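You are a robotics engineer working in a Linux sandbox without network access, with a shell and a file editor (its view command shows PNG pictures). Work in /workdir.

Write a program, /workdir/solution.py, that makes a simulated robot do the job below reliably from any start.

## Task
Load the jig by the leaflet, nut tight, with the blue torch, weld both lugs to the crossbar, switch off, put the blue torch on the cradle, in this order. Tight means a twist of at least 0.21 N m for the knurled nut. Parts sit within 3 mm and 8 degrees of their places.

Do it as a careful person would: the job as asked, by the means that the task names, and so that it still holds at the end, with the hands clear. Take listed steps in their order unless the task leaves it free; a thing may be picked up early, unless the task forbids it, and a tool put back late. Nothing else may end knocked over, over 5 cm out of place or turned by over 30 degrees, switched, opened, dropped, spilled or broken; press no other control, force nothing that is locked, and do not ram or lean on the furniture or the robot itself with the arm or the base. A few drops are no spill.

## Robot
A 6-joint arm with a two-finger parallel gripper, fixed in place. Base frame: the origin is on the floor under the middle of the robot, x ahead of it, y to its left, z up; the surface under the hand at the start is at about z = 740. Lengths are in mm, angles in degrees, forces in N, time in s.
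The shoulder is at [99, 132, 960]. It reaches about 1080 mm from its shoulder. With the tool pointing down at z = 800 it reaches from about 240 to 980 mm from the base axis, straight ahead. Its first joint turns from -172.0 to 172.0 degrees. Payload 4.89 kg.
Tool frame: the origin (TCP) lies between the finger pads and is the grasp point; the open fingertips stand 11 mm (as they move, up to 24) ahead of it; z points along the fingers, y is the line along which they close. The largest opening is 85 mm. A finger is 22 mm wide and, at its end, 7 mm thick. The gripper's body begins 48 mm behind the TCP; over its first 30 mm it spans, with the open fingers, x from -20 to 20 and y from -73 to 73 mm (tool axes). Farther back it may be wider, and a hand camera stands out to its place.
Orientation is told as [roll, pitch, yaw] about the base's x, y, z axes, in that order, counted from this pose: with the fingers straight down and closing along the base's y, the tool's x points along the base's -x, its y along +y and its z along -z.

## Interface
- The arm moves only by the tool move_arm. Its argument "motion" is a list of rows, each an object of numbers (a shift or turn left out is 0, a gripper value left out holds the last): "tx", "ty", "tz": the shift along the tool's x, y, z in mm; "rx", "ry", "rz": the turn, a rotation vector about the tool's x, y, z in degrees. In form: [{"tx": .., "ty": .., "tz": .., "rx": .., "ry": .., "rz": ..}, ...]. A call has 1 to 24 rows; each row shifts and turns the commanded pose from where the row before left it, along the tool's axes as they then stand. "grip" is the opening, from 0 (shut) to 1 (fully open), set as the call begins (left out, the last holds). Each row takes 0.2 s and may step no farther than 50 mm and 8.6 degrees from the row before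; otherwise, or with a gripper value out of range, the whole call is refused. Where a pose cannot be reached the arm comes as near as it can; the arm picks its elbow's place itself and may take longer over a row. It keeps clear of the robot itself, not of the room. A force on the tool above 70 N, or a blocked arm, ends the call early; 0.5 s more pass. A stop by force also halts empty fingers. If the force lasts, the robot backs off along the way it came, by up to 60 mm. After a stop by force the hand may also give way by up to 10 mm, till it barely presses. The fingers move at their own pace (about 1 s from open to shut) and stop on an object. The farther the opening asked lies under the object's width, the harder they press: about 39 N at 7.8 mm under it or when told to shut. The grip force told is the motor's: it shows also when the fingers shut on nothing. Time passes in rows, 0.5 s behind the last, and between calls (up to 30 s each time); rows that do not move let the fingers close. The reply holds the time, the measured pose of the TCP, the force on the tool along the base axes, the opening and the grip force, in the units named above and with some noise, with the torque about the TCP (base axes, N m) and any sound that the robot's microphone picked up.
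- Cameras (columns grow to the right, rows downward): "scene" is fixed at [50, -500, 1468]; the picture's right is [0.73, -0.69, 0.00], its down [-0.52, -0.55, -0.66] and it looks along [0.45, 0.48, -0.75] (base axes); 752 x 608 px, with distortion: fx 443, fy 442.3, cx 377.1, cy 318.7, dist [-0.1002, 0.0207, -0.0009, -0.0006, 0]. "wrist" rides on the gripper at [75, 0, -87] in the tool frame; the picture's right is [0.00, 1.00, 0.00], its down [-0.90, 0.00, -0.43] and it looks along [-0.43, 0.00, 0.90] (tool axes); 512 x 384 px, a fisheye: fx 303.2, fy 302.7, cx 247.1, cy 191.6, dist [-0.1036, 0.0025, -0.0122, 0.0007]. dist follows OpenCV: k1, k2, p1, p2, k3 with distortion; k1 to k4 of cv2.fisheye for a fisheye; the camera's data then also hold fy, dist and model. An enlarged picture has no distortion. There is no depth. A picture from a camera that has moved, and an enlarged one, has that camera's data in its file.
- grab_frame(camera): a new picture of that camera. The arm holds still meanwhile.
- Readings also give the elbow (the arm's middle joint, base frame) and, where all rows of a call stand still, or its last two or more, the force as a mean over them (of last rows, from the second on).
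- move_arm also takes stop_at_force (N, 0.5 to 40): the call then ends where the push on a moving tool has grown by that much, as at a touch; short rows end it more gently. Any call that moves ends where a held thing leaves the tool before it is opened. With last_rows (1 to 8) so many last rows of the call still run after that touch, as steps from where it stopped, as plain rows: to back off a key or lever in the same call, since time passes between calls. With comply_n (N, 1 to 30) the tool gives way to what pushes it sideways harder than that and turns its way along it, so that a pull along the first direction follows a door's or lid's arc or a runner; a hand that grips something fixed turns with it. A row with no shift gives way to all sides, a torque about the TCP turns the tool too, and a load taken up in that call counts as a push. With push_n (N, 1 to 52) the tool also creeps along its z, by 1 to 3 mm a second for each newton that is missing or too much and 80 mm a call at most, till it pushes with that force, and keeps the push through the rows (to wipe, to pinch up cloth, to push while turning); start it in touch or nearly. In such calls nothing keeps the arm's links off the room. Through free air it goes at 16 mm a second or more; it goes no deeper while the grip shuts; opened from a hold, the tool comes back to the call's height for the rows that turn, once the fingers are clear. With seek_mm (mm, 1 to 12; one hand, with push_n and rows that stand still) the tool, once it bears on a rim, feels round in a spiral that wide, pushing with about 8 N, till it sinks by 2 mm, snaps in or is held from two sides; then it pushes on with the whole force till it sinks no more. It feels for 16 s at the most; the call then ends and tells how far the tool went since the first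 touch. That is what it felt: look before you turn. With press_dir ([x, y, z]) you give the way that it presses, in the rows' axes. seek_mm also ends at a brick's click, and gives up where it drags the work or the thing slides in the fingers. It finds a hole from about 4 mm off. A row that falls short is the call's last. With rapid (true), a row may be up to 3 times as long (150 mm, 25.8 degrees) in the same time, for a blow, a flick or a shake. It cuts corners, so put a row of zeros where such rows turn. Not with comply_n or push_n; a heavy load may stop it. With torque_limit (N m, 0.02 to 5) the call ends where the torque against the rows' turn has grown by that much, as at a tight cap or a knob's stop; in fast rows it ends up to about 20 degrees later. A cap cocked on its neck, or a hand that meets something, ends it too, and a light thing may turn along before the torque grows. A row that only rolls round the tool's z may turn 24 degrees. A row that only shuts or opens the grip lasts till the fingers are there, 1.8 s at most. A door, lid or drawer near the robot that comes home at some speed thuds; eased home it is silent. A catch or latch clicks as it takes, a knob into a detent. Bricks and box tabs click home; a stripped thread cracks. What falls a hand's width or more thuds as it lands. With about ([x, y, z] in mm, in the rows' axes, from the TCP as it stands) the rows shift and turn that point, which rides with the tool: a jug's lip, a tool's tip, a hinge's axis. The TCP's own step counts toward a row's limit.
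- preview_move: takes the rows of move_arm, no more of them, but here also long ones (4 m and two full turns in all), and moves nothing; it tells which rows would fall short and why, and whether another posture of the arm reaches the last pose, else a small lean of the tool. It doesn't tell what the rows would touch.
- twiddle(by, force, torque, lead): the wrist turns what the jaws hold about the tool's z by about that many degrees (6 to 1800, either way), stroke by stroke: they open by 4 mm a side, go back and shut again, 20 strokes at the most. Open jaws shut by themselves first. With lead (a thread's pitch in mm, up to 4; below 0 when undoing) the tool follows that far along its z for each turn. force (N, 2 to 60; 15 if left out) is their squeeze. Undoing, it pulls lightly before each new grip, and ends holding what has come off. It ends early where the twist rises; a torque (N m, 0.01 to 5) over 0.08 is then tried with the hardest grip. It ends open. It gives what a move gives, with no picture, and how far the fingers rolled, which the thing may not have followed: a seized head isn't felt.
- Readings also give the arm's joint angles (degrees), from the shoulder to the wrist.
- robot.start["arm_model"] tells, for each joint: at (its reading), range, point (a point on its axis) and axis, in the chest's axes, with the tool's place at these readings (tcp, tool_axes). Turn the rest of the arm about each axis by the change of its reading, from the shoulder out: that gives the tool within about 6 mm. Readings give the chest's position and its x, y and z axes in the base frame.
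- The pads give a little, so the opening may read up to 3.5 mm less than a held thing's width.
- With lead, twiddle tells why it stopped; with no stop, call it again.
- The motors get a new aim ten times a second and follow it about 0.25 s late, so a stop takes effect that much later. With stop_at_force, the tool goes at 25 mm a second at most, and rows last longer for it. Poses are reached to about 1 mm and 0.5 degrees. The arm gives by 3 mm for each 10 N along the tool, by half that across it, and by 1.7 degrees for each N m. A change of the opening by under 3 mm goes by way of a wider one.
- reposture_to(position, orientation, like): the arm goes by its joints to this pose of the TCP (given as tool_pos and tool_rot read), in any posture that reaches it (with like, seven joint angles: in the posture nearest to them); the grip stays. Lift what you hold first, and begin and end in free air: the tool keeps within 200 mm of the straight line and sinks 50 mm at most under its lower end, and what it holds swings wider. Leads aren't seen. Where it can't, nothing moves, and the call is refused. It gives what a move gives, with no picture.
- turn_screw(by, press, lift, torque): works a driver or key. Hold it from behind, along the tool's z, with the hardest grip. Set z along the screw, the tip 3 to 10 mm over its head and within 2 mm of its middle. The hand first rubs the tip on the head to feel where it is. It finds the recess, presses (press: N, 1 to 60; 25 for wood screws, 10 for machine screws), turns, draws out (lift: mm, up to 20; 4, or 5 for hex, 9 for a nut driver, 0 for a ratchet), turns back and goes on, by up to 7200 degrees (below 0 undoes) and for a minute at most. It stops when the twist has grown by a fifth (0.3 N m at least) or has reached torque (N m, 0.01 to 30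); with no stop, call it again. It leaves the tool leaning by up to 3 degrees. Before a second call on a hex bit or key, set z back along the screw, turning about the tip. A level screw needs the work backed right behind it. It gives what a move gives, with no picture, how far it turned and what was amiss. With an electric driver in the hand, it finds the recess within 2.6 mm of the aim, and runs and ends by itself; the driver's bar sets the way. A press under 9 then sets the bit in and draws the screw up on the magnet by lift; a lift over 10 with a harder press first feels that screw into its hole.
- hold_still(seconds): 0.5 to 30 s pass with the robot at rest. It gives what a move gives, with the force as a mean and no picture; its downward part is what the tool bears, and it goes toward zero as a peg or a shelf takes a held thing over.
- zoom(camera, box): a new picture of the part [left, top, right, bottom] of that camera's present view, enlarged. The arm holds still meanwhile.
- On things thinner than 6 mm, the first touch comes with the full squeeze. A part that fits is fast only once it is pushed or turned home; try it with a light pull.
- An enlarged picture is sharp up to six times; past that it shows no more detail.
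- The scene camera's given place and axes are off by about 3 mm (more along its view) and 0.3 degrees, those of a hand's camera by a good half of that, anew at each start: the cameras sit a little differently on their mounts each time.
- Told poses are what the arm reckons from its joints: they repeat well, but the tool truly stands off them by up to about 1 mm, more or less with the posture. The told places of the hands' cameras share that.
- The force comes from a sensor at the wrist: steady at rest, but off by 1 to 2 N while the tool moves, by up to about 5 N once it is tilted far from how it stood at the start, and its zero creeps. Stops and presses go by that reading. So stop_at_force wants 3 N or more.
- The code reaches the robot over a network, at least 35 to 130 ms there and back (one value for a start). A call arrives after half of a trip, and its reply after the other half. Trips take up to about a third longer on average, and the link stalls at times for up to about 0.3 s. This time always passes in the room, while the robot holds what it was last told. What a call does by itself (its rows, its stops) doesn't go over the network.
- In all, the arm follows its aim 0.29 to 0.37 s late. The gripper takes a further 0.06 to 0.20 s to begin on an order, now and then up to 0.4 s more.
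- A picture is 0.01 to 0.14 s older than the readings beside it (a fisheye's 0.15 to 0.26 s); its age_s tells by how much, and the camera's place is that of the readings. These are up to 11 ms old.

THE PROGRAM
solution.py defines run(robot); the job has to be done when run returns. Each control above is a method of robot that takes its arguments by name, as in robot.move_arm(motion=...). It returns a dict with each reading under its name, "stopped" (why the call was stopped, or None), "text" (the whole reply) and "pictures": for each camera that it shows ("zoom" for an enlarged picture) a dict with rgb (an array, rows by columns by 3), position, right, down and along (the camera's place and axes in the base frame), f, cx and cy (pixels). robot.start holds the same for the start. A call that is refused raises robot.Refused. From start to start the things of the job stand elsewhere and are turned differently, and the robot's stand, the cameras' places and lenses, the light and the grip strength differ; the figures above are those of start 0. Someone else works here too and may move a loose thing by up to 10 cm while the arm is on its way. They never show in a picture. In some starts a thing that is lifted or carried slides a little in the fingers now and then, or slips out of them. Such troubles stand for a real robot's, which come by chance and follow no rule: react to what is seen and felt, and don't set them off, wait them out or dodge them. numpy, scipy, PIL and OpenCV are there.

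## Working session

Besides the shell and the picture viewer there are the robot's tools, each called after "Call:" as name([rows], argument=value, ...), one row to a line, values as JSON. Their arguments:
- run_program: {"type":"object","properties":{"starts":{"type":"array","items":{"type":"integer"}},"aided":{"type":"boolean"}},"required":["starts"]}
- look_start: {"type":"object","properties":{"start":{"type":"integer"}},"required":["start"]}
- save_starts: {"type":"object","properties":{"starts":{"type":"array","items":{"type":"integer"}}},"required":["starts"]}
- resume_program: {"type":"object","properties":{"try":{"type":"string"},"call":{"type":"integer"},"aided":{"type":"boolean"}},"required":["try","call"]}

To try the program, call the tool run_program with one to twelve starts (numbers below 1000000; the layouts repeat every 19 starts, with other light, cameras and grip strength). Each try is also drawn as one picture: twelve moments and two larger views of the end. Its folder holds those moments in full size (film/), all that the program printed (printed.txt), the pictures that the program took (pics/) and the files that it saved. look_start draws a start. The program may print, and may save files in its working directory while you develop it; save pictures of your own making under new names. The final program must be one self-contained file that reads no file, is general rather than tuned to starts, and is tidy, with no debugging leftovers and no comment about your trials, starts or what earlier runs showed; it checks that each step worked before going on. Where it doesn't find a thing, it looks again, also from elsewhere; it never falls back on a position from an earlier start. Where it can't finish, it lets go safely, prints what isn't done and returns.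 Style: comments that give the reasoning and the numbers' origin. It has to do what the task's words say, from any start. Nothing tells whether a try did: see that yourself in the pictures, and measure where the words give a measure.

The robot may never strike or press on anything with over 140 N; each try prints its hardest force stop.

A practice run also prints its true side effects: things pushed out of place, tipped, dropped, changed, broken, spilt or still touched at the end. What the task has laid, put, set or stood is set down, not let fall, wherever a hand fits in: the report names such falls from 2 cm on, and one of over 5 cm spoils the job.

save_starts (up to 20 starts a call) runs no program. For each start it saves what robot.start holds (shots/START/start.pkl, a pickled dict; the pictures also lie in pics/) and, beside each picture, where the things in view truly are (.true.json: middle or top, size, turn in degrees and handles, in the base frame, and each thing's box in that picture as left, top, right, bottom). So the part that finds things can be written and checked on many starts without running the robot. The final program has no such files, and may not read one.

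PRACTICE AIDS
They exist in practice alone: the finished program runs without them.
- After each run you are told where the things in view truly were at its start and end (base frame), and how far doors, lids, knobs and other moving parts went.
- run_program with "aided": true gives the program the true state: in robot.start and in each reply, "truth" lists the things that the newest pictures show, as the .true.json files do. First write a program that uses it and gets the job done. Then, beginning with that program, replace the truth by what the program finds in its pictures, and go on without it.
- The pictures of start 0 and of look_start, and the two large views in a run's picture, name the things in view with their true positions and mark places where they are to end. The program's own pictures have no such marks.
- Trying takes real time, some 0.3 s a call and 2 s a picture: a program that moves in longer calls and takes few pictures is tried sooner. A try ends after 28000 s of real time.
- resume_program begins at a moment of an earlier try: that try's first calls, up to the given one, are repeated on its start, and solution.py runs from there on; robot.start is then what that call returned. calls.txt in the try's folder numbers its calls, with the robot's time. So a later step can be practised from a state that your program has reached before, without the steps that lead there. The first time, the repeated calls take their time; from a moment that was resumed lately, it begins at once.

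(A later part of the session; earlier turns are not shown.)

```bash
cd /workdir; python3 - <<'E'
from PIL import Image
import json
for g in range(0,19,4):
    W=Image.new('RGB',(752*2,608*2))
    for i in range(4):
        s=g+i
        if s>18: break
        W.paste(Image.open(f'shots/{s}/pics/000_scene.png'),((i%2)*752,(i//2)*608))
    W.save(f'/tmp/sc{g}.png')
import pickle
for s in range(19):
    d=pickle.load(open(f'shots/{s}/start.pkl','rb'))
    print('=====',s,d['tool_pos'],d['tool_rot'],d['chest position'],d['chest axes'][0],d['joint angles'],d['pictures']['scene']['position'],d['pictures']['scene']['along'],d['pictures']['scene']['f'],d['pictures']['wrist']['f'])
    th={}
    for c in ('scene','wrist'):
        for t in json.load(open(f'shots/{s}/pics/000_{c}.true.json'))['things']:
            th[(t['name'],tuple(t.get('centre',t.get('top'))))]=t
    for k in sorted(th):
        t=th[k]; print('  ',k,t.get('size'),t.get('yaw'),t.get('tilt'),t.get('foot_top_z'))
E
```

```text
===== 0 [560.4, -9.3, 1074.2] [0.0, 0.0, 0.0] [-0.0, -0.1, 959.9] [1.0, 0.0, 0.0] [-16.6, -0.5, 0.0, 100.6, 100.1, 90.0, -16.6] [  50. -500. 1468.] [ 0.4523  0.4798 -0.7518] 443.0 303.2
   ('blue lug board', (566.0, -155.0, 752.0)) [285.0, 80.0, 25.0] -73.0 0 [740.0, 765.0]
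   ('blue torch', (810.0, -134.0, 807.0)) [253.0, 30.0, 88.0] -90.0 0 [763.0, 851.0]
   ('clamp strap', (694.0, 428.0, 764.0)) [84.0, 24.0, 10.0] -90.0 0 [759.0, 769.0]
   ('copper spacer', (703.0, -261.0, 750.0)) [28.0, 28.0, 20.0] 4.0 0 [740.0, 760.0]
   ('copper spacer', (771.0, 154.0, 750.0)) [28.0, 28.0, 20.0] 118.0 0 [740.0, 760.0]
   ('cradle', (810.0, -160.0, 819.0)) [180.0, 60.0] -90.0 None None
   ('crossbar', (681.0, 319.0, 760.0)) [40.0, 220.0, 40.0] -96.0 0 [740.0, 780.0]
   ('knurled nut', (714.0, 568.0, 754.0)) [30.0, 30.0, 17.0] -81.0 49 [736.0, 772.0]
   ('locating pin', (549.0, 151.0, 793.0)) [30.0, 30.0, 75.0] -27.0 0 [756.0, 831.0]
   ('locating pin', (692.0, 512.0, 789.0)) [30.0, 30.0, 75.0] 51.0 0 [752.0, 827.0]
   ('lug plate', (573.0, -177.0, 763.0)) [46.0, 44.0, 8.0] -73.0 0 [759.0, 767.0]
   ('lug plate', (596.0, -254.0, 763.0)) [46.0, 44.0, 8.0] -73.0 0 [759.0, 767.0]
   ('pivot bush', (481.0, 366.0, 765.0)) [19.0, 19.0, 50.0] -177.0 0 [740.0, 790.0]
   ('pivot bush', (769.0, 440.0, 750.0)) [19.0, 19.0, 50.0] -87.0 90 [736.0, 763.0]
   ('red torch button', (810.0, -114.0, 856.0)) None None None None
===== 1 [375.0, -400.0, 1067.8] [0.0, 0.0, 0.1] [-0.1, -0.0, 960.0] [1.0, 0.0, 0.0] [-67.0, 0.9, 0.0, 100.2, 101.1, 90.0, -67.1] [ 220.  500. 1468.] [ 0.5464 -0.5857 -0.5986] 343.1 303.2
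   ('blue lug board', (535.0, -226.0, 752.0)) [285.0, 80.0, 25.0] -99.0 0 [740.0, 765.0]
   ('blue torch', (810.0, -234.0, 807.0)) [253.0, 30.0, 88.0] -90.0 0 [763.0, 851.0]
   ('clamp strap', (680.0, 345.0, 764.0)) [84.0, 24.0, 10.0] -90.0 0 [759.0, 769.0]
   ('copper spacer', (477.0, -203.0, 750.0)) [28.0, 28.0, 20.0] -31.0 0 [740.0, 760.0]
   ('copper spacer', (631.0, -333.0, 750.0)) [28.0, 28.0, 20.0] 64.0 0 [740.0, 760.0]
   ('cradle', (810.0, -260.0, 819.0)) [180.0, 60.0] -90.0 None None
   ('crossbar', (567.0, 217.0, 760.0)) [40.0, 220.0, 40.0] -96.0 0 [740.0, 780.0]
   ('knurled nut', (796.0, 353.0, 748.0)) [30.0, 30.0, 17.0] 23.0 0 [740.0, 757.0]
   ('locating pin', (448.0, 317.0, 777.0)) [30.0, 30.0, 75.0] 49.0 0 [740.0, 815.0]
   ('locating pin', (641.0, 117.0, 793.0)) [30.0, 30.0, 75.0] 122.0 0 [756.0, 831.0]
   ('lug plate', (518.0, -327.0, 763.0)) [46.0, 44.0, 8.0] -99.0 0 [759.0, 767.0]
   ('lug plate', (531.0, -249.0, 763.0)) [46.0, 44.0, 8.0] -99.0 0 [759.0, 767.0]
   ('pivot bush', (462.0, 108.0, 765.0)) [19.0, 19.0, 50.0] 19.0 0 [740.0, 790.0]
   ('pivot bush', (746.0, 299.0, 765.0)) [19.0, 19.0, 50.0] 41.0 0 [740.0, 790.0]
===== 2 [478.4, -47.8, 1036.3] [0.0, 0.0, 0.1] [0.2, -0.1, 959.9] [1.0, 0.0004, 0.0] [-25.1, -10.9, 0.0, 115.5, 104.7, 90.0, -25.2] [ 220. -500. 1468.] [ 0.2662  0.1442 -0.9531] 338.6 303.2
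   ('blue pin board', (747.0, -237.0, 754.0)) [190.0, 240.0, 28.0] -135.0 0 [740.0, 768.0]
   ('blue torch', (443.0, -844.0, 807.0)) [253.0, 30.0, 88.0] -135.0 0 [763.0, 851.0]
   ('clamp strap', (778.0, -318.0, 764.0)) [84.0, 24.0, 10.0] -135.0 0 [759.0, 769.0]
   ('copper spacer', (288.0, -673.0, 762.0)) [28.0, 28.0, 20.0] 164.0 0 [752.0, 772.0]
   ('copper spacer', (552.0, -710.0, 750.0)) [28.0, 28.0, 20.0] 153.0 0 [740.0, 760.0]
   ('cradle', (425.0, -863.0, 819.0)) [180.0, 60.0] -135.0 None None
   ('crossbar', (690.0, -401.0, 760.0)) [40.0, 220.0, 40.0] -126.0 0 [740.0, 780.0]
   ('knurled nut', (851.0, -190.0, 751.0)) [30.0, 30.0, 17.0] 76.0 27 [735.0, 768.0]
   ('locating pin', (621.0, -201.0, 789.0)) [30.0, 30.0, 75.0] -8.0 0 [752.0, 827.0]
   ('locating pin', (719.0, -100.0, 789.0)) [30.0, 30.0, 75.0] -58.0 0 [752.0, 827.0]
   ('lug plate', (122.0, -733.0, 763.0)) [46.0, 44.0, 8.0] -155.0 0 [759.0, 767.0]
   ('lug plate', (195.0, -700.0, 763.0)) [46.0, 44.0, 8.0] -155.0 0 [759.0, 767.0]
   ('pivot bush', (685.0, -582.0, 765.0)) [19.0, 19.0, 50.0] -172.0 0 [740.0, 790.0]
   ('pivot bush', (910.0, -307.0, 765.0)) [19.0, 19.0, 50.0] -44.0 0 [740.0, 790.0]
===== 3 [381.7, -288.2, 1086.7] [-0.1, 0.0, 0.1] [-0.1, 0.2, 960.1] [1.0, 0.0004, 0.0] [-59.9, -10.7, 0.0, 107.8, 97.3, 90.0, -60.0] [ 400. -650. 1468.] [-0.3065  0.3701 -0.877 ] 347.8 303.2
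   ('blue lug board', (248.0, -495.0, 752.0)) [285.0, 80.0, 25.0] -160.0 0 [740.0, 765.0]
   ('blue torch', (408.0, -667.0, 807.0)) [253.0, 30.0, 88.0] -135.0 0 [763.0, 851.0]
   ('clamp strap', (736.0, -202.0, 764.0)) [84.0, 24.0, 10.0] -138.0 0 [759.0, 769.0]
   ('copper spacer', (144.0, -477.0, 756.0)) [28.0, 28.0, 20.0] 18.0 33 [739.0, 772.0]
   ('copper spacer', (324.0, -304.0, 750.0)) [28.0, 28.0, 20.0] -164.0 0 [740.0, 760.0]
   ('cradle', (389.0, -686.0, 819.0)) [180.0, 60.0] -135.0 None None
   ('crossbar', (544.0, -173.0, 760.0)) [40.0, 220.0, 40.0] -137.0 0 [740.0, 780.0]
   ('knurled nut', (827.0, -224.0, 748.0)) [30.0, 30.0, 17.0] -122.0 0 [740.0, 757.0]
   ('locating pin', (508.0, -327.0, 793.0)) [30.0, 30.0, 75.0] -16.0 0 [756.0, 831.0]
   ('locating pin', (695.0, -320.0, 777.0)) [30.0, 30.0, 75.0] 91.0 0 [740.0, 815.0]
   ('lug plate', (151.0, -531.0, 763.0)) [46.0, 44.0, 8.0] -160.0 0 [759.0, 767.0]
   ('lug plate', (226.0, -503.0, 763.0)) [46.0, 44.0, 8.0] -160.0 0 [759.0, 767.0]
   ('pivot bush', (631.0, 20.0, 750.0)) [19.0, 19.0, 50.0] -136.0 90 [737.0, 762.0]
   ('pivot bush', (849.0, -83.0, 765.0)) [19.0, 19.0, 50.0] -36.0 0 [740.0, 790.0]
   ('red torch button', (422.0, -653.0, 856.0)) None None None None
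===== 4 [380.5, -271.7, 1050.5] [0.0, 0.0, 0.0] [0.2, 0.0, 959.9] [1.0, 0.0004, 0.0] [-58.9, -11.5, 0.0, 113.9, 102.4, 90.0, -58.9] [ 220. -500. 1468.] [ 3.733e-01  1.000e-04 -9.277e-01] 457.0 303.2
   ('blue lug board', (283.0, -571.0, 752.0)) [285.0, 80.0, 25.0] -134.0 0 [740.0, 765.0]
   ('blue torch', (479.0, -738.0, 807.0)) [253.0, 30.0, 88.0] -135.0 0 [763.0, 851.0]
   ('clamp strap', (787.0, -251.0, 764.0)) [84.0, 24.0, 10.0] -135.0 0 [759.0, 769.0]
   ('copper spacer', (236.0, -503.0, 750.0)) [28.0, 28.0, 20.0] -91.0 0 [740.0, 760.0]
   ('copper spacer', (469.0, -549.0, 750.0)) [28.0, 28.0, 20.0] -144.0 0 [740.0, 760.0]
   ('cradle', (460.0, -756.0, 819.0)) [180.0, 60.0] -135.0 None None
   ('crossbar', (677.0, -301.0, 760.0)) [40.0, 220.0, 40.0] -130.0 0 [740.0, 780.0]
   ('knurled nut', (960.0, -157.0, 748.0)) [30.0, 30.0, 17.0] 164.0 0 [740.0, 757.0]
   ('locating pin', (517.0, -364.0, 793.0)) [30.0, 30.0, 75.0] -148.0 0 [756.0, 831.0]
   ('locating pin', (815.0, -332.0, 777.0)) [30.0, 30.0, 75.0] -43.0 0 [740.0, 815.0]
   ('lug plate', (212.0, -646.0, 763.0)) [46.0, 44.0, 8.0] -134.0 0 [759.0, 767.0]
   ('lug plate', (267.0, -588.0, 763.0)) [46.0, 44.0, 8.0] -134.0 0 [759.0, 767.0]
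   ('pivot bush', (822.0, -141.0, 777.0)) [19.0, 19.0, 50.0] 171.0 0 [752.0, 802.0]
   ('pivot bush', (865.0, -217.0, 777.0)) [19.0, 19.0, 50.0] 137.0 0 [752.0, 802.0]
===== 5 [617.4, -112.3, 1042.2] [0.0, 0.0, 0.0] [-0.2, -0.1, 960.0] [1.0, 0.0, 0.0] [-25.0, 9.8, 0.0, 94.2, 104.0, 90.0, -25.0] [ 220.  500. 1468.] [ 0.4911 -0.391  -0.7784] 393.1 303.2
   ('blue lug board', (608.0, -205.0, 752.0)) [285.0, 80.0, 25.0] -96.0 0 [740.0, 765.0]
   ('blue torch', (910.0, -234.0, 807.0)) [253.0, 30.0, 88.0] -90.0 0 [763.0, 851.0]
   ('clamp strap', (797.0, 369.0, 764.0)) [84.0, 24.0, 10.0] -98.0 0 [759.0, 769.0]
   ('copper spacer', (711.0, -344.0, 750.0)) [28.0, 28.0, 20.0] -123.0 0 [740.0, 760.0]
   ('copper spacer', (719.0, -251.0, 750.0)) [28.0, 28.0, 20.0] 136.0 0 [740.0, 760.0]
   ('cradle', (910.0, -260.0, 819.0)) [180.0, 60.0] -90.0 None None
   ('crossbar', (748.0, 207.0, 760.0)) [40.0, 220.0, 40.0] -90.0 0 [740.0, 780.0]
   ('knurled nut', (890.0, 327.0, 748.0)) [30.0, 30.0, 17.0] -105.0 0 [740.0, 757.0]
   ('locating pin', (686.0, 601.0, 751.0)) [30.0, 30.0, 75.0] 160.0 99 [727.0, 776.0]
   ('locating pin', (781.0, 100.0, 793.0)) [30.0, 30.0, 75.0] -34.0 0 [756.0, 831.0]
   ('lug plate', (597.0, -307.0, 763.0)) [46.0, 44.0, 8.0] -96.0 0 [759.0, 767.0]
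   ('lug plate', (605.0, -228.0, 763.0)) [46.0, 44.0, 8.0] -96.0 0 [759.0, 767.0]
   ('pivot bush', (589.0, 183.0, 765.0)) [19.0, 19.0, 50.0] 15.0 0 [740.0, 790.0]
   ('pivot bush', (712.0, 309.0, 765.0)) [19.0, 19.0, 50.0] -99.0 0 [740.0, 790.0]
   ('red torch button', (910.0, -214.0, 856.0)) None None None None
===== 6 [396.4, -240.8, 1067.8] [0.0, 0.0, 0.0] [0.1, 0.1, 960.0] [1.0, 0.0004, 0.0] [-54.5, -13.0, 0.0, 112.4, 99.5, 90.0, -54.5] [  50. -650. 1468.] [ 0.6971 -0.0708 -0.7135] 342.9 303.2
   ('blue lug board', (326.0, -501.0, 752.0)) [285.0, 80.0, 25.0] -135.0 0 [740.0, 765.0]
   ('blue torch', (443.0, -702.0, 807.0)) [253.0, 30.0, 88.0] -135.0 0 [763.0, 851.0]
   ('clamp strap', (757.0, -178.0, 764.0)) [84.0, 24.0, 10.0] -132.0 0 [759.0, 769.0]
   ('copper spacer', (158.0, -662.0, 750.0)) [28.0, 28.0, 20.0] 145.0 0 [740.0, 760.0]
   ('copper spacer', (444.0, -541.0, 750.0)) [28.0, 28.0, 20.0] 74.0 0 [740.0, 760.0]
   ('cradle', (425.0, -721.0, 819.0)) [180.0, 60.0] -135.0 None None
   ('crossbar', (595.0, -218.0, 760.0)) [40.0, 220.0, 40.0] 46.0 0 [740.0, 780.0]
   ('knurled nut', (885.0, -169.0, 748.0)) [30.0, 30.0, 17.0] -129.0 0 [740.0, 757.0]
   ('locating pin', (524.0, -370.0, 793.0)) [30.0, 30.0, 75.0] 13.0 0 [756.0, 831.0]
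   ('locating pin', (885.0, -65.0, 777.0)) [30.0, 30.0, 75.0] 34.0 0 [740.0, 815.0]
   ('lug plate', (253.0, -575.0, 763.0)) [46.0, 44.0, 8.0] -135.0 0 [759.0, 767.0]
   ('lug plate', (309.0, -518.0, 763.0)) [46.0, 44.0, 8.0] -135.0 0 [759.0, 767.0]
   ('pivot bush', (738.0, -127.0, 777.0)) [19.0, 19.0, 50.0] 35.0 0 [752.0, 802.0]
   ('pivot bush', (859.0, -260.0, 765.0)) [19.0, 19.0, 50.0] -151.0 0 [740.0, 790.0]
===== 7 [143.2, 409.8, 1023.6] [-0.1, 0.0, -0.1] [0.2, -0.1, 960.1] [1.0, -0.0002, 0.0] [59.8, -10.8, 0.0, 117.3, 106.5, 90.0, 59.9] [ 400.  500. 1468.] [-0.1451  0.0722 -0.9868] 322.9 303.2
   ('blue torch', (632.0, 443.0, 807.0)) [253.0, 30.0, 88.0] -45.0 0 [763.0, 851.0]
   ('clamp strap', (153.0, 773.0, 764.0)) [84.0, 24.0, 10.0] -58.0 0 [759.0, 769.0]
   ('copper spacer', (412.0, 612.0, 750.0)) [28.0, 28.0, 20.0] 102.0 0 [740.0, 760.0]
   ('copper spacer', (543.0, 383.0, 750.0)) [28.0, 28.0, 20.0] -136.0 0 [740.0, 760.0]
   ('cradle', (651.0, 424.0, 819.0)) [180.0, 60.0] -45.0 None None
   ('crossbar', (130.0, 589.0, 760.0)) [40.0, 220.0, 40.0] 135.0 0 [740.0, 780.0]
   ('knurled nut', (141.0, 850.0, 760.0)) [30.0, 30.0, 17.0] 23.0 0 [752.0, 769.0]
   ('locating pin', (86.0, 694.0, 789.0)) [30.0, 30.0, 75.0] -109.0 0 [752.0, 827.0]
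   ('locating pin', (127.0, 905.0, 777.0)) [30.0, 30.0, 75.0] -124.0 0 [740.0, 815.0]
   ('lug plate', (507.0, 319.0, 763.0)) [46.0, 44.0, 8.0] -71.0 0 [759.0, 767.0]
   ('lug plate', (533.0, 243.0, 763.0)) [46.0, 44.0, 8.0] -71.0 0 [759.0, 767.0]
   ('pivot bush', (19.0, 552.0, 765.0)) [19.0, 19.0, 50.0] -175.0 0 [740.0, 790.0]
   ('pivot bush', (122.0, 460.0, 765.0)) [19.0, 19.0, 50.0] -92.0 0 [740.0, 790.0]
===== 8 [560.4, 21.6, 1078.0] [0.0, -0.1, 0.0] [-0.1, 0.2, 959.9] [1.0, 0.0, 0.0] [-13.0, -0.6, 0.0, 100.1, 99.6, 90.0, -13.0] [ 400.  500. 1468.] [ 0.3587 -0.4506 -0.8175] 449.8 303.2
   ('blue lug board', (541.0, -126.0, 752.0)) [285.0, 80.0, 25.0] -91.0 0 [740.0, 765.0]
   ('blue torch', (810.0, -184.0, 807.0)) [253.0, 30.0, 88.0] -90.0 0 [763.0, 851.0]
   ('clamp strap', (696.0, 428.0, 764.0)) [84.0, 24.0, 10.0] -84.0 0 [759.0, 769.0]
   ('copper spacer', (602.0, -56.0, 750.0)) [28.0, 28.0, 20.0] 36.0 0 [740.0, 760.0]
   ('copper spacer', (634.0, -213.0, 750.0)) [28.0, 28.0, 20.0] 35.0 0 [740.0, 760.0]
   ('cradle', (810.0, -210.0, 819.0)) [180.0, 60.0] -90.0 None None
   ('crossbar', (693.0, 289.0, 760.0)) [40.0, 220.0, 40.0] -95.0 0 [740.0, 780.0]
   ('knurled nut', (722.0, 554.0, 760.0)) [30.0, 30.0, 17.0] -67.0 0 [752.0, 769.0]
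   ('locating pin', (451.0, 356.0, 777.0)) [30.0, 30.0, 75.0] -78.0 0 [740.0, 815.0]
   ('locating pin', (659.0, 149.0, 793.0)) [30.0, 30.0, 75.0] -14.0 0 [756.0, 831.0]
   ('lug plate', (540.0, -229.0, 763.0)) [46.0, 44.0, 8.0] -91.0 0 [759.0, 767.0]
   ('lug plate', (541.0, -149.0, 763.0)) [46.0, 44.0, 8.0] -91.0 0 [759.0, 767.0]
   ('pivot bush', (503.0, 444.0, 777.0)) [19.0, 19.0, 50.0] -177.0 0 [752.0, 802.0]
   ('pivot bush', (551.0, 494.0, 777.0)) [19.0, 19.0, 50.0] -2.0 0 [752.0, 802.0]
   ('red torch button', (810.0, -164.0, 856.0)) None None None None
===== 9 [140.9, -527.4, 1033.6] [0.0, 0.0, 0.1] [-0.0, 0.0, 959.9] [1.0, 0.0004, 0.0] [-95.8, 5.3, 0.0, 100.6, 105.9, 90.0, -95.9] [ 400. -650. 1468.] [-0.0158  0.27   -0.9627] 338.3 303.2
   ('blue lug board', (319.0, -750.0, 752.0)) [285.0, 80.0, 25.0] -154.0 0 [740.0, 765.0]
   ('blue torch', (479.0, -808.0, 807.0)) [253.0, 30.0, 88.0] -135.0 0 [763.0, 851.0]
   ('clamp strap', (774.0, -284.0, 764.0)) [84.0, 24.0, 10.0] -136.0 0 [759.0, 769.0]
   ('copper spacer', (169.0, -731.0, 750.0)) [28.0, 28.0, 20.0] -80.0 0 [740.0, 760.0]
   ('copper spacer', (523.0, -655.0, 750.0)) [28.0, 28.0, 20.0] 90.0 0 [740.0, 760.0]
   ('cradle', (460.0, -827.0, 819.0)) [180.0, 60.0] -135.0 None None
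   ('crossbar', (657.0, -332.0, 760.0)) [40.0, 220.0, 40.0] -140.0 0 [740.0, 780.0]
   ('knurled nut', (844.0, -410.0, 748.0)) [30.0, 30.0, 17.0] 61.0 0 [740.0, 757.0]
   ('locating pin', (479.0, -409.0, 793.0)) [30.0, 30.0, 75.0] -78.0 0 [756.0, 831.0]
   ('locating pin', (948.0, -236.0, 777.0)) [30.0, 30.0, 75.0] -145.0 0 [740.0, 815.0]
   ('lug plate', (226.0, -795.0, 763.0)) [46.0, 44.0, 8.0] -154.0 0 [759.0, 767.0]
   ('lug plate', (298.0, -760.0, 763.0)) [46.0, 44.0, 8.0] -154.0 0 [759.0, 767.0]
   ('pivot bush', (799.0, -462.0, 765.0)) [19.0, 19.0, 50.0] -159.0 0 [740.0, 790.0]
   ('pivot bush', (851.0, -307.0, 750.0)) [19.0, 19.0, 50.0] -139.0 90 [739.0, 760.0]
===== 10 [133.2, -497.8, 1053.0] [0.0, 0.0, 0.0] [0.1, 0.0, 960.0] [1.0, 0.0004, 0.0] [-97.1, 0.4, 0.0, 102.8, 103.3, 90.0, -97.1] [ 400. -650. 1468.] [-0.092   0.4191 -0.9032] 337.8 303.2
   ('blue lug board', (282.0, -500.0, 752.0)) [285.0, 80.0, 25.0] -119.0 0 [740.0, 765.0]
   ('blue torch', (408.0, -596.0, 807.0)) [253.0, 30.0, 88.0] -135.0 0 [763.0, 851.0]
   ('blue torch lead', (264.0, -795.0, 764.0)) None None None None
   ('clamp strap', (734.0, -103.0, 764.0)) [84.0, 24.0, 10.0] -131.0 0 [759.0, 769.0]
   ('copper spacer', (506.0, -465.0, 750.0)) [28.0, 28.0, 20.0] 137.0 0 [740.0, 760.0]
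   ('copper spacer', (583.0, -376.0, 750.0)) [28.0, 28.0, 20.0] -157.0 0 [740.0, 760.0]
   ('cradle', (389.0, -615.0, 819.0)) [180.0, 60.0] -135.0 None None
   ('crossbar', (587.0, -120.0, 760.0)) [40.0, 220.0, 40.0] -135.0 0 [740.0, 780.0]
   ('knurled nut', (889.0, -9.0, 748.0)) [30.0, 30.0, 17.0] 178.0 0 [740.0, 757.0]
   ('locating pin', (700.0, 65.0, 789.0)) [30.0, 30.0, 75.0] -130.0 0 [752.0, 827.0]
   ('locating pin', (808.0, -164.0, 777.0)) [30.0, 30.0, 75.0] -154.0 0 [740.0, 815.0]
   ('lug plate', (232.0, -591.0, 763.0)) [46.0, 44.0, 8.0] -119.0 0 [759.0, 767.0]
   ('lug plate', (271.0, -521.0, 763.0)) [46.0, 44.0, 8.0] -119.0 0 [759.0, 767.0]
   ('pivot bush', (496.0, -106.0, 765.0)) [19.0, 19.0, 50.0] 88.0 0 [740.0, 790.0]
   ('pivot bush', (769.0, -209.0, 765.0)) [19.0, 19.0, 50.0] -74.0 0 [740.0, 790.0]
   ('red torch button', (422.0, -582.0, 856.0)) None None None None
===== 11 [288.9, -514.8, 1110.9] [0.0, 0.1, 0.0] [-0.1, -0.0, 960.1] [1.0, 0.0004, 0.0] [-79.8, 7.6, 0.0, 86.5, 94.1, 90.1, -79.7] [  50. -650. 1308.] [ 0.5889  0.2597 -0.7654] 355.0 303.2
   ('blue lug board', (137.0, -461.0, 752.0)) [285.0, 80.0, 25.0] -131.0 0 [740.0, 765.0]
   ('blue torch', (337.0, -667.0, 807.0)) [253.0, 30.0, 88.0] -135.0 0 [763.0, 851.0]
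   ('clamp strap', (699.0, -116.0, 764.0)) [84.0, 24.0, 10.0] -123.0 0 [759.0, 769.0]
   ('copper spacer', (295.0, -453.0, 750.0)) [28.0, 28.0, 20.0] -127.0 0 [740.0, 760.0]
   ('copper spacer', (386.0, -438.0, 750.0)) [28.0, 28.0, 20.0] -129.0 0 [740.0, 760.0]
   ('cradle', (318.0, -686.0, 819.0)) [180.0, 60.0] -135.0 None None
   ('crossbar', (489.0, -193.0, 760.0)) [40.0, 220.0, 40.0] -133.0 0 [740.0, 780.0]
   ('knurled nut', (764.0, -215.0, 748.0)) [30.0, 30.0, 17.0] 40.0 0 [740.0, 757.0]
   ('locating pin', (578.0, -66.0, 789.0)) [30.0, 30.0, 75.0] -141.0 0 [752.0, 827.0]
   ('locating pin', (677.0, -296.0, 777.0)) [30.0, 30.0, 75.0] 119.0 0 [740.0, 815.0]
   ('lug plate', (69.0, -538.0, 763.0)) [46.0, 44.0, 8.0] -131.0 0 [759.0, 767.0]
   ('lug plate', (122.0, -478.0, 763.0)) [46.0, 44.0, 8.0] -131.0 0 [759.0, 767.0]
   ('pivot bush', (346.0, -155.0, 765.0)) [19.0, 19.0, 50.0] 66.0 0 [740.0, 790.0]
   ('pivot bush', (714.0, -9.0, 777.0)) [19.0, 19.0, 50.0] 105.0 0 [752.0, 802.0]
   ('red torch button', (351.0, -653.0, 856.0)) None None None None
===== 12 [451.4, -393.4, 1123.6] [0.0, -0.1, 0.0] [0.0, -0.1, 960.1] [1.0, 0.0, 0.0] [-59.2, 6.3, 0.0, 86.2, 92.5, 89.9, -59.1] [ 400.  650. 1308.] [ 0.5078 -0.5829 -0.6343] 347.5 303.2
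   ('blue lug board', (618.0, -225.0, 752.0)) [285.0, 80.0, 25.0] -72.0 0 [740.0, 765.0]
   ('blue torch', (810.0, -184.0, 807.0)) [253.0, 30.0, 88.0] -90.0 0 [763.0, 851.0]
   ('clamp strap', (682.0, 412.0, 764.0)) [84.0, 24.0, 10.0] -86.0 0 [759.0, 769.0]
   ('copper spacer', (765.0, -70.0, 750.0)) [28.0, 28.0, 20.0] 164.0 0 [740.0, 760.0]
   ('copper spacer', (871.0, -185.0, 750.0)) [28.0, 28.0, 20.0] -5.0 0 [740.0, 760.0]
   ('cradle', (810.0, -210.0, 819.0)) [180.0, 60.0] -90.0 None None
   ('crossbar', (562.0, 269.0, 760.0)) [40.0, 220.0, 40.0] -95.0 0 [740.0, 780.0]
   ('knurled nut', (780.0, 366.0, 748.0)) [30.0, 30.0, 17.0] 48.0 0 [740.0, 757.0]
   ('locating pin', (490.0, 470.0, 789.0)) [30.0, 30.0, 75.0] 30.0 0 [752.0, 827.0]
   ('locating pin', (625.0, 555.0, 777.0)) [30.0, 30.0, 75.0] 164.0 0 [740.0, 815.0]
   ('lug plate', (625.0, -247.0, 763.0)) [46.0, 44.0, 8.0] -72.0 0 [759.0, 767.0]
   ('lug plate', (650.0, -323.0, 763.0)) [46.0, 44.0, 8.0] -72.0 0 [759.0, 767.0]
   ('pivot bush', (736.0, 290.0, 765.0)) [19.0, 19.0, 50.0] -14.0 0 [740.0, 790.0]
   ('pivot bush', (765.0, 444.0, 765.0)) [19.0, 19.0, 50.0] 54.0 0 [740.0, 790.0]
===== 13 [311.1, 400.1, 1089.3] [0.0, -0.1, 0.0] [-0.1, -0.0, 960.1] [1.0, -0.0002, 0.0] [41.4, -4.8, 0.0, 102.5, 97.7, 90.0, 41.4] [ 220. -500. 1468.] [-0.1288  0.6703 -0.7309] 354.2 303.2
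   ('blue torch', (809.0, 407.0, 807.0)) [253.0, 30.0, 88.0] -45.0 0 [763.0, 851.0]
   ('clamp strap', (322.0, 742.0, 764.0)) [84.0, 24.0, 10.0] -44.0 0 [759.0, 769.0]
   ('copper spacer', (656.0, 59.0, 755.0)) [28.0, 28.0, 20.0] 11.0 30 [737.0, 773.0]
   ('copper spacer', (731.0, 308.0, 750.0)) [28.0, 28.0, 20.0] -71.0 0 [740.0, 760.0]
   ('cradle', (827.0, 389.0, 819.0)) [180.0, 60.0] -45.0 None None
   ('crossbar', (341.0, 591.0, 760.0)) [40.0, 220.0, 40.0] -43.0 0 [740.0, 780.0]
   ('knurled nut', (387.0, 793.0, 748.0)) [30.0, 30.0, 17.0] 59.0 0 [740.0, 757.0]
   ('locating pin', (217.0, 872.0, 777.0)) [30.0, 30.0, 75.0] -119.0 0 [740.0, 815.0]
   ('locating pin', (470.0, 453.0, 793.0)) [30.0, 30.0, 75.0] 156.0 0 [756.0, 831.0]
   ('lug plate', (638.0, 171.0, 763.0)) [46.0, 44.0, 8.0] -53.0 0 [759.0, 767.0]
   ('lug plate', (687.0, 108.0, 763.0)) [46.0, 44.0, 8.0] -53.0 0 [759.0, 767.0]
   ('pivot bush', (257.0, 756.0, 777.0)) [19.0, 19.0, 50.0] -124.0 0 [752.0, 802.0]
   ('pivot bush', (302.0, 838.0, 765.0)) [19.0, 19.0, 50.0] -72.0 0 [740.0, 790.0]
===== 14 [548.1, -56.0, 1075.6] [0.0, 0.0, 0.1] [0.0, -0.1, 960.1] [1.0, 0.0004, 0.0] [-22.4, -1.8, 0.0, 101.7, 99.9, 90.0, -22.5] [  50. -500. 1308.] [ 0.6855  0.001  -0.7281] 377.2 303.2
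   ('blue pin board', (764.0, -85.0, 754.0)) [190.0, 240.0, 28.0] -135.0 0 [740.0, 768.0]
   ('blue torch', (479.0, -667.0, 807.0)) [253.0, 30.0, 88.0] -135.0 0 [763.0, 851.0]
   ('clamp strap', (796.0, -166.0, 764.0)) [84.0, 24.0, 10.0] -135.0 0 [759.0, 769.0]
   ('copper spacer', (286.0, -648.0, 750.0)) [28.0, 28.0, 20.0] 170.0 0 [740.0, 760.0]
   ('copper spacer', (422.0, -340.0, 750.0)) [28.0, 28.0, 20.0] 86.0 0 [740.0, 760.0]
   ('cradle', (460.0, -686.0, 819.0)) [180.0, 60.0] -135.0 None None
   ('crossbar', (635.0, -190.0, 760.0)) [40.0, 220.0, 40.0] -133.0 0 [740.0, 780.0]
   ('knurled nut', (871.0, -165.0, 751.0)) [30.0, 30.0, 17.0] -66.0 24 [736.0, 767.0]
   ('locating pin', (645.0, 2.0, 777.0)) [30.0, 30.0, 75.0] 45.0 0 [740.0, 815.0]
   ('locating pin', (732.0, -391.0, 751.0)) [30.0, 30.0, 75.0] 40.0 99 [727.0, 776.0]
   ('lug plate', (182.0, -541.0, 763.0)) [46.0, 44.0, 8.0] -151.0 0 [759.0, 767.0]
   ('lug plate', (252.0, -502.0, 763.0)) [46.0, 44.0, 8.0] -151.0 0 [759.0, 767.0]
   ('pivot bush', (775.0, -281.0, 765.0)) [19.0, 19.0, 50.0] -89.0 0 [740.0, 790.0]
   ('pivot bush', (858.0, -11.0, 765.0)) [19.0, 19.0, 50.0] -36.0 0 [740.0, 790.0]
===== 15 [454.7, -215.2, 1067.5] [-0.2, 0.0, 0.0] [-0.1, 0.0, 959.9] [1.0, 0.0, 0.0] [-45.9, -7.6, 0.0, 108.2, 100.7, 90.1, -45.9] [ 400.  650. 1468.] [ 0.3795 -0.5724 -0.7269] 436.3 303.2
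   ('blue lug board', (687.0, -371.0, 752.0)) [285.0, 80.0, 25.0] -91.0 0 [740.0, 765.0]
   ('blue torch', (860.0, -284.0, 807.0)) [253.0, 30.0, 88.0] -90.0 0 [763.0, 851.0]
   ('clamp strap', (700.0, 326.0, 764.0)) [84.0, 24.0, 10.0] -88.0 0 [759.0, 769.0]
   ('copper spacer', (571.0, -460.0, 750.0)) [28.0, 28.0, 20.0] -106.0 0 [740.0, 760.0]
   ('copper spacer', (704.0, -130.0, 750.0)) [28.0, 28.0, 20.0] 35.0 0 [740.0, 760.0]
   ('cradle', (860.0, -310.0, 819.0)) [180.0, 60.0] -90.0 None None
   ('crossbar', (714.0, 186.0, 760.0)) [40.0, 220.0, 40.0] -85.0 0 [740.0, 780.0]
   ('knurled nut', (668.0, 465.0, 754.0)) [30.0, 30.0, 17.0] 176.0 51 [734.0, 774.0]
   ('locating pin', (665.0, 44.0, 793.0)) [30.0, 30.0, 75.0] -29.0 0 [756.0, 831.0]
   ('locating pin', (807.0, 364.0, 777.0)) [30.0, 30.0, 75.0] 123.0 0 [740.0, 815.0]
   ('lug plate', (685.0, -474.0, 763.0)) [46.0, 44.0, 8.0] -91.0 0 [759.0, 767.0]
   ('lug plate', (687.0, -394.0, 763.0)) [46.0, 44.0, 8.0] -91.0 0 [759.0, 767.0]
   ('pivot bush', (484.0, 420.0, 765.0)) [19.0, 19.0, 50.0] -15.0 0 [740.0, 790.0]
   ('pivot bush', (649.0, 233.0, 749.0)) [19.0, 19.0, 50.0] -173.0 90 [736.0, 763.0]
===== 16 [560.4, -275.6, 1125.1] [0.0, 0.0, 0.0] [-0.0, 0.1, 960.1] [1.0, 0.0004, 0.0] [-42.4, 8.6, 0.0, 83.3, 91.9, 90.0, -42.4] [  50. -650. 1468.] [ 0.4166  0.3777 -0.8269] 350.9 303.2
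   ('blue pin board', (584.0, -97.0, 754.0)) [190.0, 240.0, 28.0] -143.0 0 [740.0, 768.0]
   ('blue torch', (302.0, -702.0, 807.0)) [253.0, 30.0, 88.0] -135.0 0 [763.0, 851.0]
   ('clamp strap', (604.0, -182.0, 764.0)) [84.0, 24.0, 10.0] -143.0 0 [759.0, 769.0]
   ('copper spacer', (132.0, -374.0, 750.0)) [28.0, 28.0, 20.0] 159.0 0 [740.0, 760.0]
   ('copper spacer', (204.0, -359.0, 750.0)) [28.0, 28.0, 20.0] 144.0 0 [740.0, 760.0]
   ('cradle', (283.0, -721.0, 819.0)) [180.0, 60.0] -135.0 None None
   ('crossbar', (523.0, -244.0, 760.0)) [40.0, 220.0, 40.0] -136.0 0 [740.0, 780.0]
   ('knurled nut', (651.0, -79.0, 760.0)) [30.0, 30.0, 17.0] 45.0 0 [752.0, 769.0]
   ('leaflet', (752.0, -457.0, 873.0)) [420.0, 193.0, 265.0] -128.0 0 [740.0, 1005.0]
   ('locating pin', (383.0, -298.0, 793.0)) [30.0, 30.0, 75.0] 155.0 0 [756.0, 831.0]
   ('locating pin', (777.0, -174.0, 777.0)) [30.0, 30.0, 75.0] 64.0 0 [740.0, 815.0]
   ('lug plate', (132.0, -676.0, 763.0)) [46.0, 44.0, 8.0] -130.0 0 [759.0, 767.0]
   ('lug plate', (184.0, -614.0, 763.0)) [46.0, 44.0, 8.0] -130.0 0 [759.0, 767.0]
   ('pivot bush', (531.0, -350.0, 765.0)) [19.0, 19.0, 50.0] 173.0 0 [740.0, 790.0]
   ('pivot bush', (561.0, -66.0, 777.0)) [19.0, 19.0, 50.0] 112.0 0 [752.0, 802.0]
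===== 17 [487.8, -188.2, 1108.2] [0.0, 0.0, 0.1] [-0.2, -0.2, 960.0] [1.0, 0.0004, 0.0] [-40.4, -5.8, 0.0, 100.6, 94.8, 90.0, -40.4] [ 220. -500. 1468.] [ 0.2946  0.1034 -0.95  ] 328.1 303.2
   ('blue pin board', (658.0, -261.0, 754.0)) [190.0, 240.0, 28.0] -135.0 0 [740.0, 768.0]
   ('blue torch', (373.0, -844.0, 807.0)) [253.0, 30.0, 88.0] -135.0 0 [763.0, 851.0]
   ('clamp strap', (690.0, -343.0, 764.0)) [84.0, 24.0, 10.0] -135.0 0 [759.0, 769.0]
   ('copper spacer', (74.0, -783.0, 750.0)) [28.0, 28.0, 20.0] -137.0 0 [740.0, 760.0]
   ('copper spacer', (448.0, -832.0, 750.0)) [28.0, 28.0, 20.0] 62.0 0 [740.0, 760.0]
   ('cradle', (354.0, -863.0, 819.0)) [180.0, 60.0] -135.0 None None
   ('crossbar', (525.0, -350.0, 760.0)) [40.0, 220.0, 40.0] -137.0 0 [740.0, 780.0]
   ('knurled nut', (829.0, -275.0, 748.0)) [30.0, 30.0, 17.0] -69.0 0 [740.0, 757.0]
   ('locating pin', (362.0, -463.0, 793.0)) [30.0, 30.0, 75.0] 98.0 0 [756.0, 831.0]
   ('locating pin', (613.0, -505.0, 777.0)) [30.0, 30.0, 75.0] 157.0 0 [740.0, 815.0]
   ('lug plate', (124.0, -759.0, 763.0)) [46.0, 44.0, 8.0] -142.0 0 [759.0, 767.0]
   ('lug plate', (187.0, -710.0, 763.0)) [46.0, 44.0, 8.0] -142.0 0 [759.0, 767.0]
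   ('pivot bush', (616.0, -371.0, 765.0)) [19.0, 19.0, 50.0] 50.0 0 [740.0, 790.0]
   ('pivot bush', (796.0, -222.0, 765.0)) [19.0, 19.0, 50.0] -33.0 0 [740.0, 790.0]
===== 18 [5.7, -535.3, 1109.4] [0.0, 0.0, 0.0] [-0.0, 0.0, 960.0] [1.0, 0.0004, 0.0] [-110.2, 4.1, 0.0, 90.7, 94.8, 90.0, -110.2] [ 220. -650. 1468.] [-0.1336  0.4535 -0.8812] 301.9 303.2
   ('blue lug board', (171.0, -566.0, 752.0)) [285.0, 80.0, 25.0] -142.0 0 [740.0, 765.0]
   ('blue torch', (408.0, -738.0, 807.0)) [253.0, 30.0, 88.0] -135.0 0 [763.0, 851.0]
   ('clamp strap', (711.0, -208.0, 764.0)) [84.0, 24.0, 10.0] -138.0 0 [759.0, 769.0]
   ('copper spacer', (262.0, -594.0, 750.0)) [28.0, 28.0, 20.0] -144.0 0 [740.0, 760.0]
   ('copper spacer', (356.0, -590.0, 750.0)) [28.0, 28.0, 20.0] -126.0 0 [740.0, 760.0]
   ('cradle', (389.0, -756.0, 819.0)) [180.0, 60.0] -135.0 None None
   ('crossbar', (623.0, -281.0, 760.0)) [40.0, 220.0, 40.0] -133.0 0 [740.0, 780.0]
   ('knurled nut', (691.0, -153.0, 760.0)) [30.0, 30.0, 17.0] 8.0 0 [752.0, 769.0]
   ('locating pin', (649.0, 16.0, 777.0)) [30.0, 30.0, 75.0] 76.0 0 [740.0, 815.0]
   ('locating pin', (861.0, -101.0, 777.0)) [30.0, 30.0, 75.0] 41.0 0 [740.0, 815.0]
   ('lug plate', (89.0, -629.0, 763.0)) [46.0, 44.0, 8.0] -142.0 0 [759.0, 767.0]
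   ('lug plate', (153.0, -580.0, 763.0)) [46.0, 44.0, 8.0] -142.0 0 [759.0, 767.0]
   ('pivot bush', (642.0, -452.0, 765.0)) [19.0, 19.0, 50.0] -110.0 0 [740.0, 790.0]
   ('pivot bush', (806.0, -301.0, 765.0)) [19.0, 19.0, 50.0] -177.0 0 [740.0, 790.0]
```

View /tmp/sc0.png

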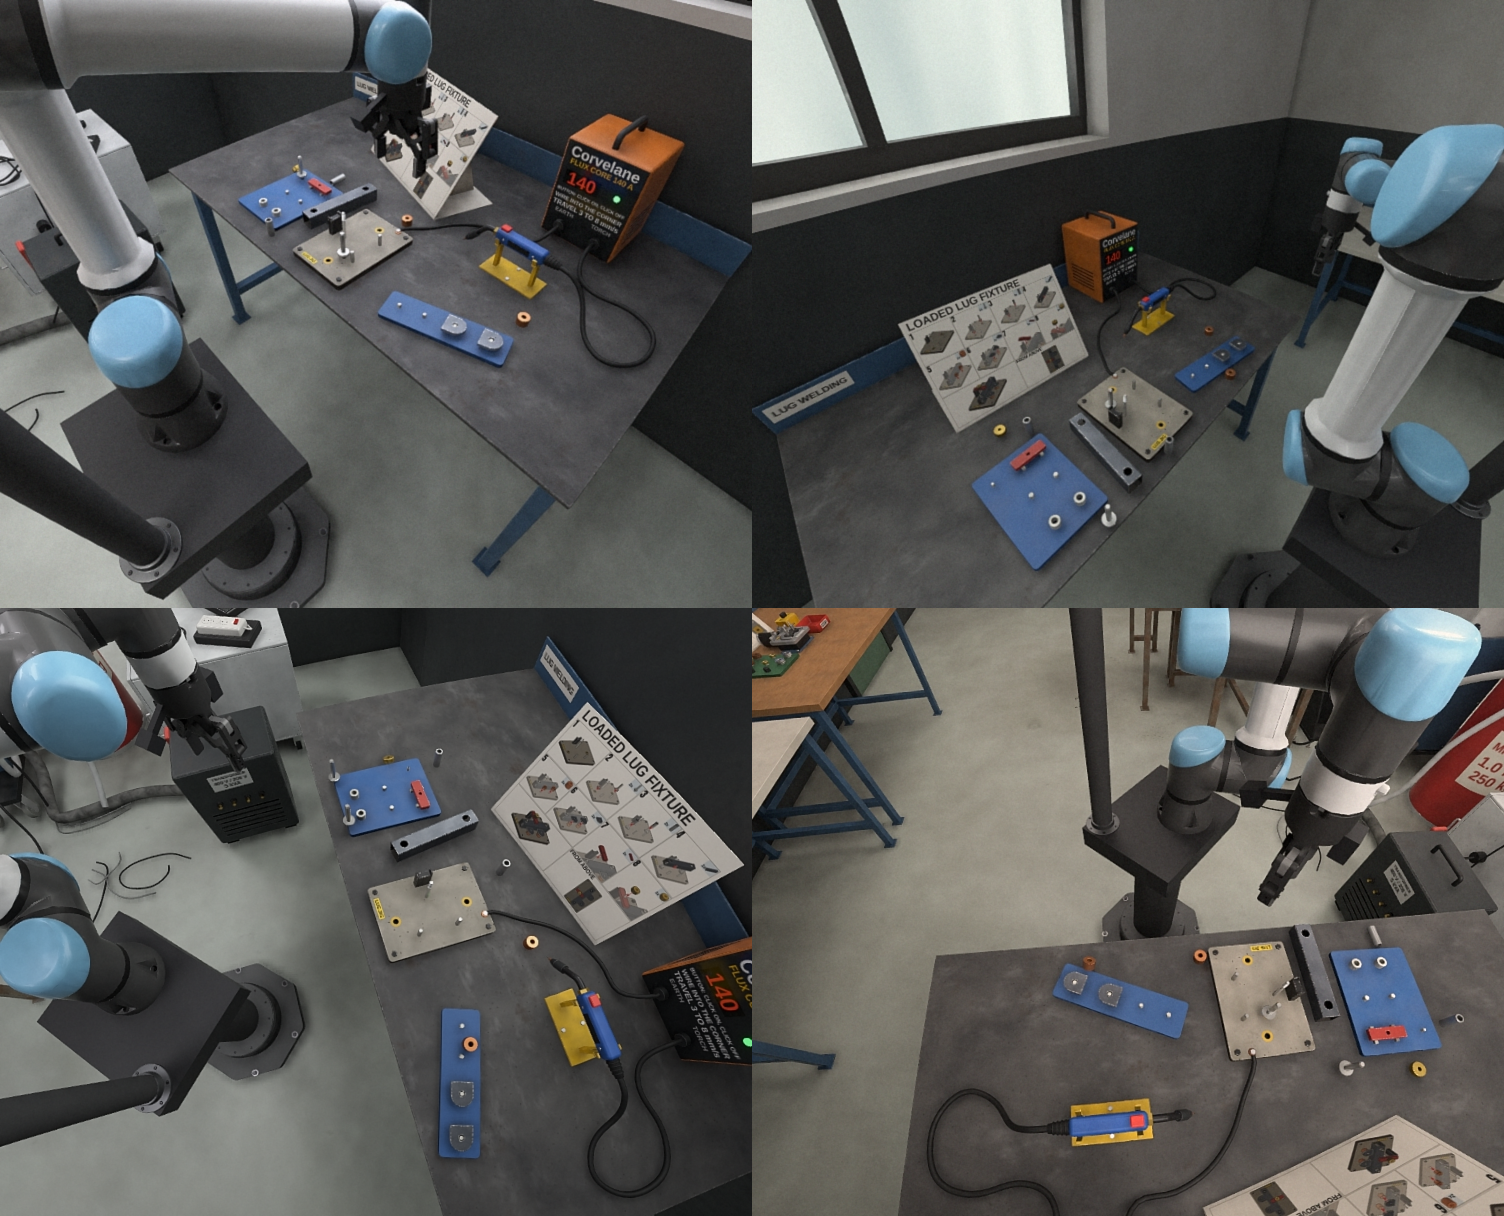

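View /tmp/sc4.png

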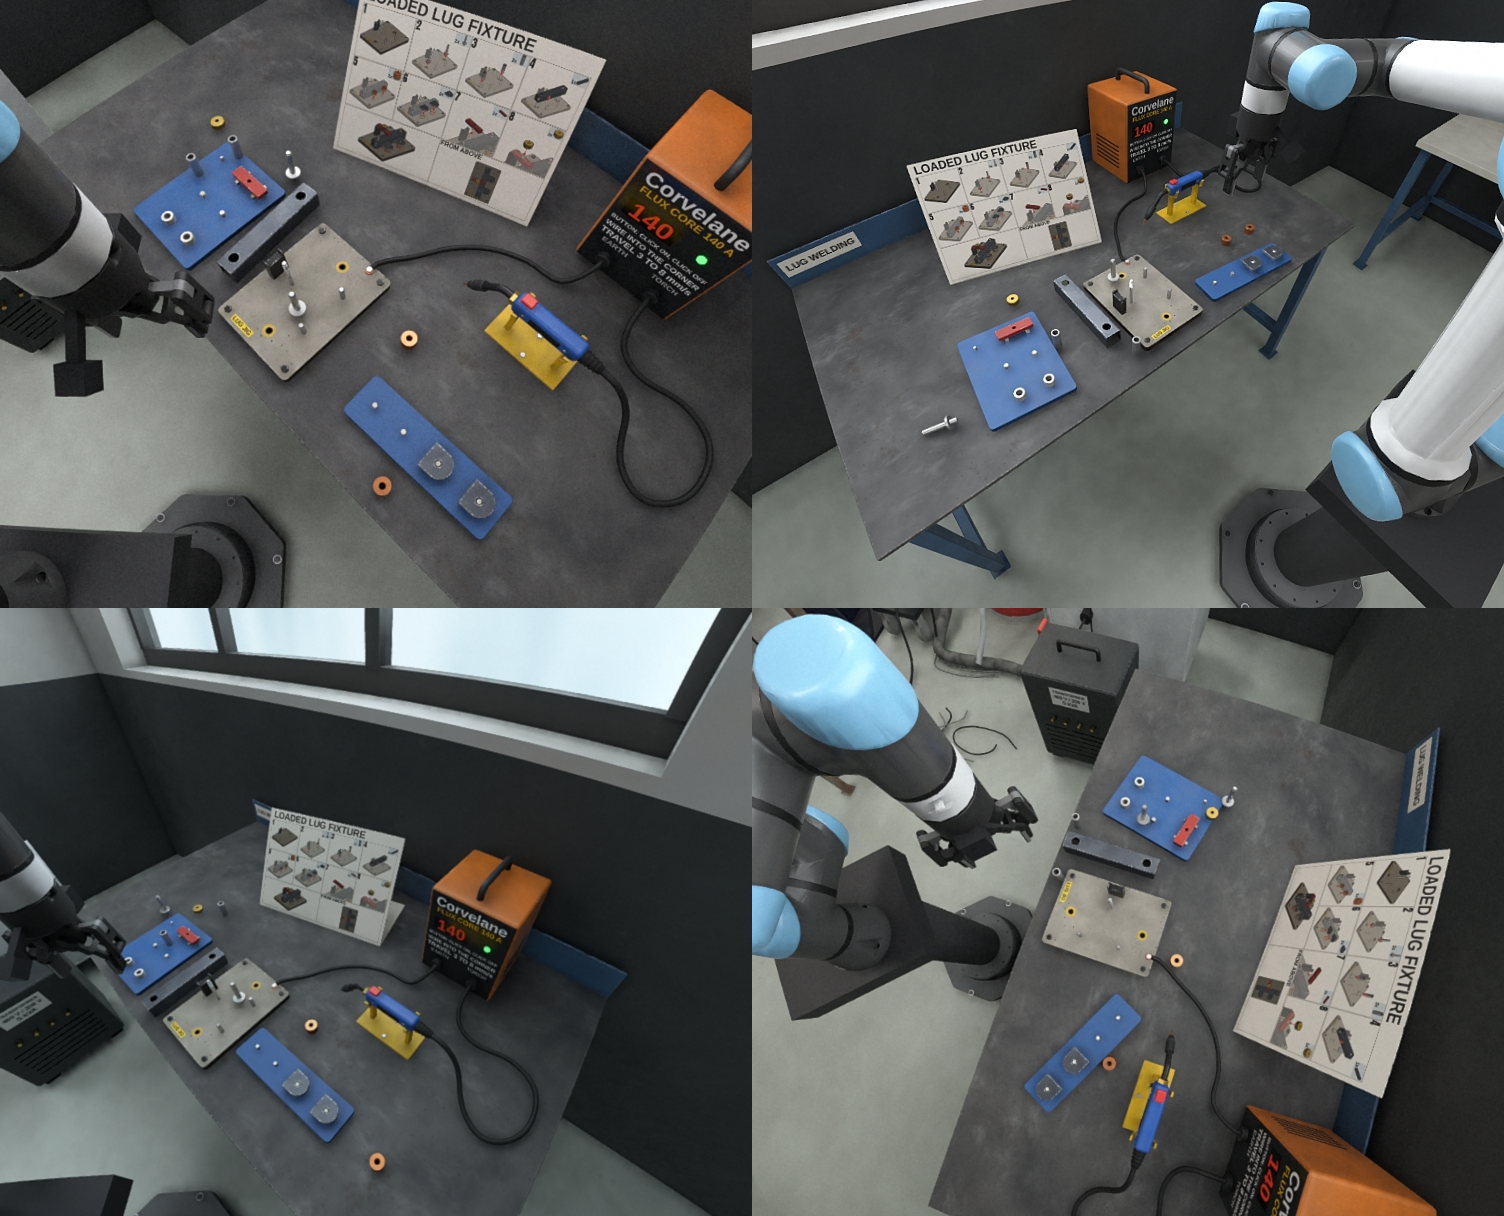

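```bash
cd /workdir; mkdir -p dev; cat > dev/lib0.py <<'E'
import numpy as np, cv2, pickle, math
from scipy.spatial.transform import Rotation as Rot
R0=np.diag([-1.,1,-1])
def rot_of(rpy): return Rot.from_euler('xyz',rpy,degrees=True).as_matrix()@R0
def rpy_of(R): return Rot.from_matrix(R@R0.T).as_euler('xyz',degrees=True)
def down(yaw): return rot_of([0,0,yaw])
class Arm:
    def __init__(s,robot):
        s.r=robot; s.last=robot.start; s.p=np.array(s.last['tool_pos'],float); s.R=rot_of(s.last['tool_rot'])
    def go(s,p,R=None,step=45,astep=8,**kw):
        p=np.array(p,float); R=s.R if R is None else R
        rv=Rot.from_matrix(s.R.T@R).as_rotvec()
        n=max(1,int(math.ceil(np.linalg.norm(p-s.p)/step)),int(math.ceil(np.degrees(np.linalg.norm(rv))/astep)))
        rows=[];Rc=s.R.copy();d=(p-s.p)/n;dR=Rot.from_rotvec(rv/n).as_matrix()
        for i in range(n):
            t=Rc.T@d; a=np.degrees(rv/n)
            rows.append(dict(tx=t[0],ty=t[1],tz=t[2],rx=a[0],ry=a[1],rz=a[2])); Rc=Rc@dR
        for i in range(0,n,24):
            s.last=s.r.move_arm(motion=[{k:float(v) for k,v in r.items()} for r in rows[i:i+24]],**kw)
        s.p=p;s.R=R
        return s.last
E
cat dev/lib0.py > solution.py; cat >> solution.py <<'E'
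def run(robot):
    a=Arm(robot)
    print(robot.start.keys())
    for box in ([330,0,610,230],[340,0,480,100],[460,20,610,130],[335,60,470,170],[440,80,590,170],[430,140,540,220],[210,215,400,385],[450,260,610,400],[570,130,752,320]):
        z=robot.zoom(camera='scene',box=box)
        print(z['text']); print({k:(v if k!='rgb' else v.shape) for k,v in z['pictures']['zoom'].items()})
    r=a.go([520,-340,950],down(-45))
    print(r['text'],r.keys(),r['pictures'].keys())
    r=robot.grab_frame(camera='wrist')
    z=robot.zoom(camera='wrist',box=[156,60,356,210])
    print(z['text']); print({k:(v if k!='rgb' else v.shape) for k,v in z['pictures']['zoom'].items()})
E
```

```text
(no output)
```

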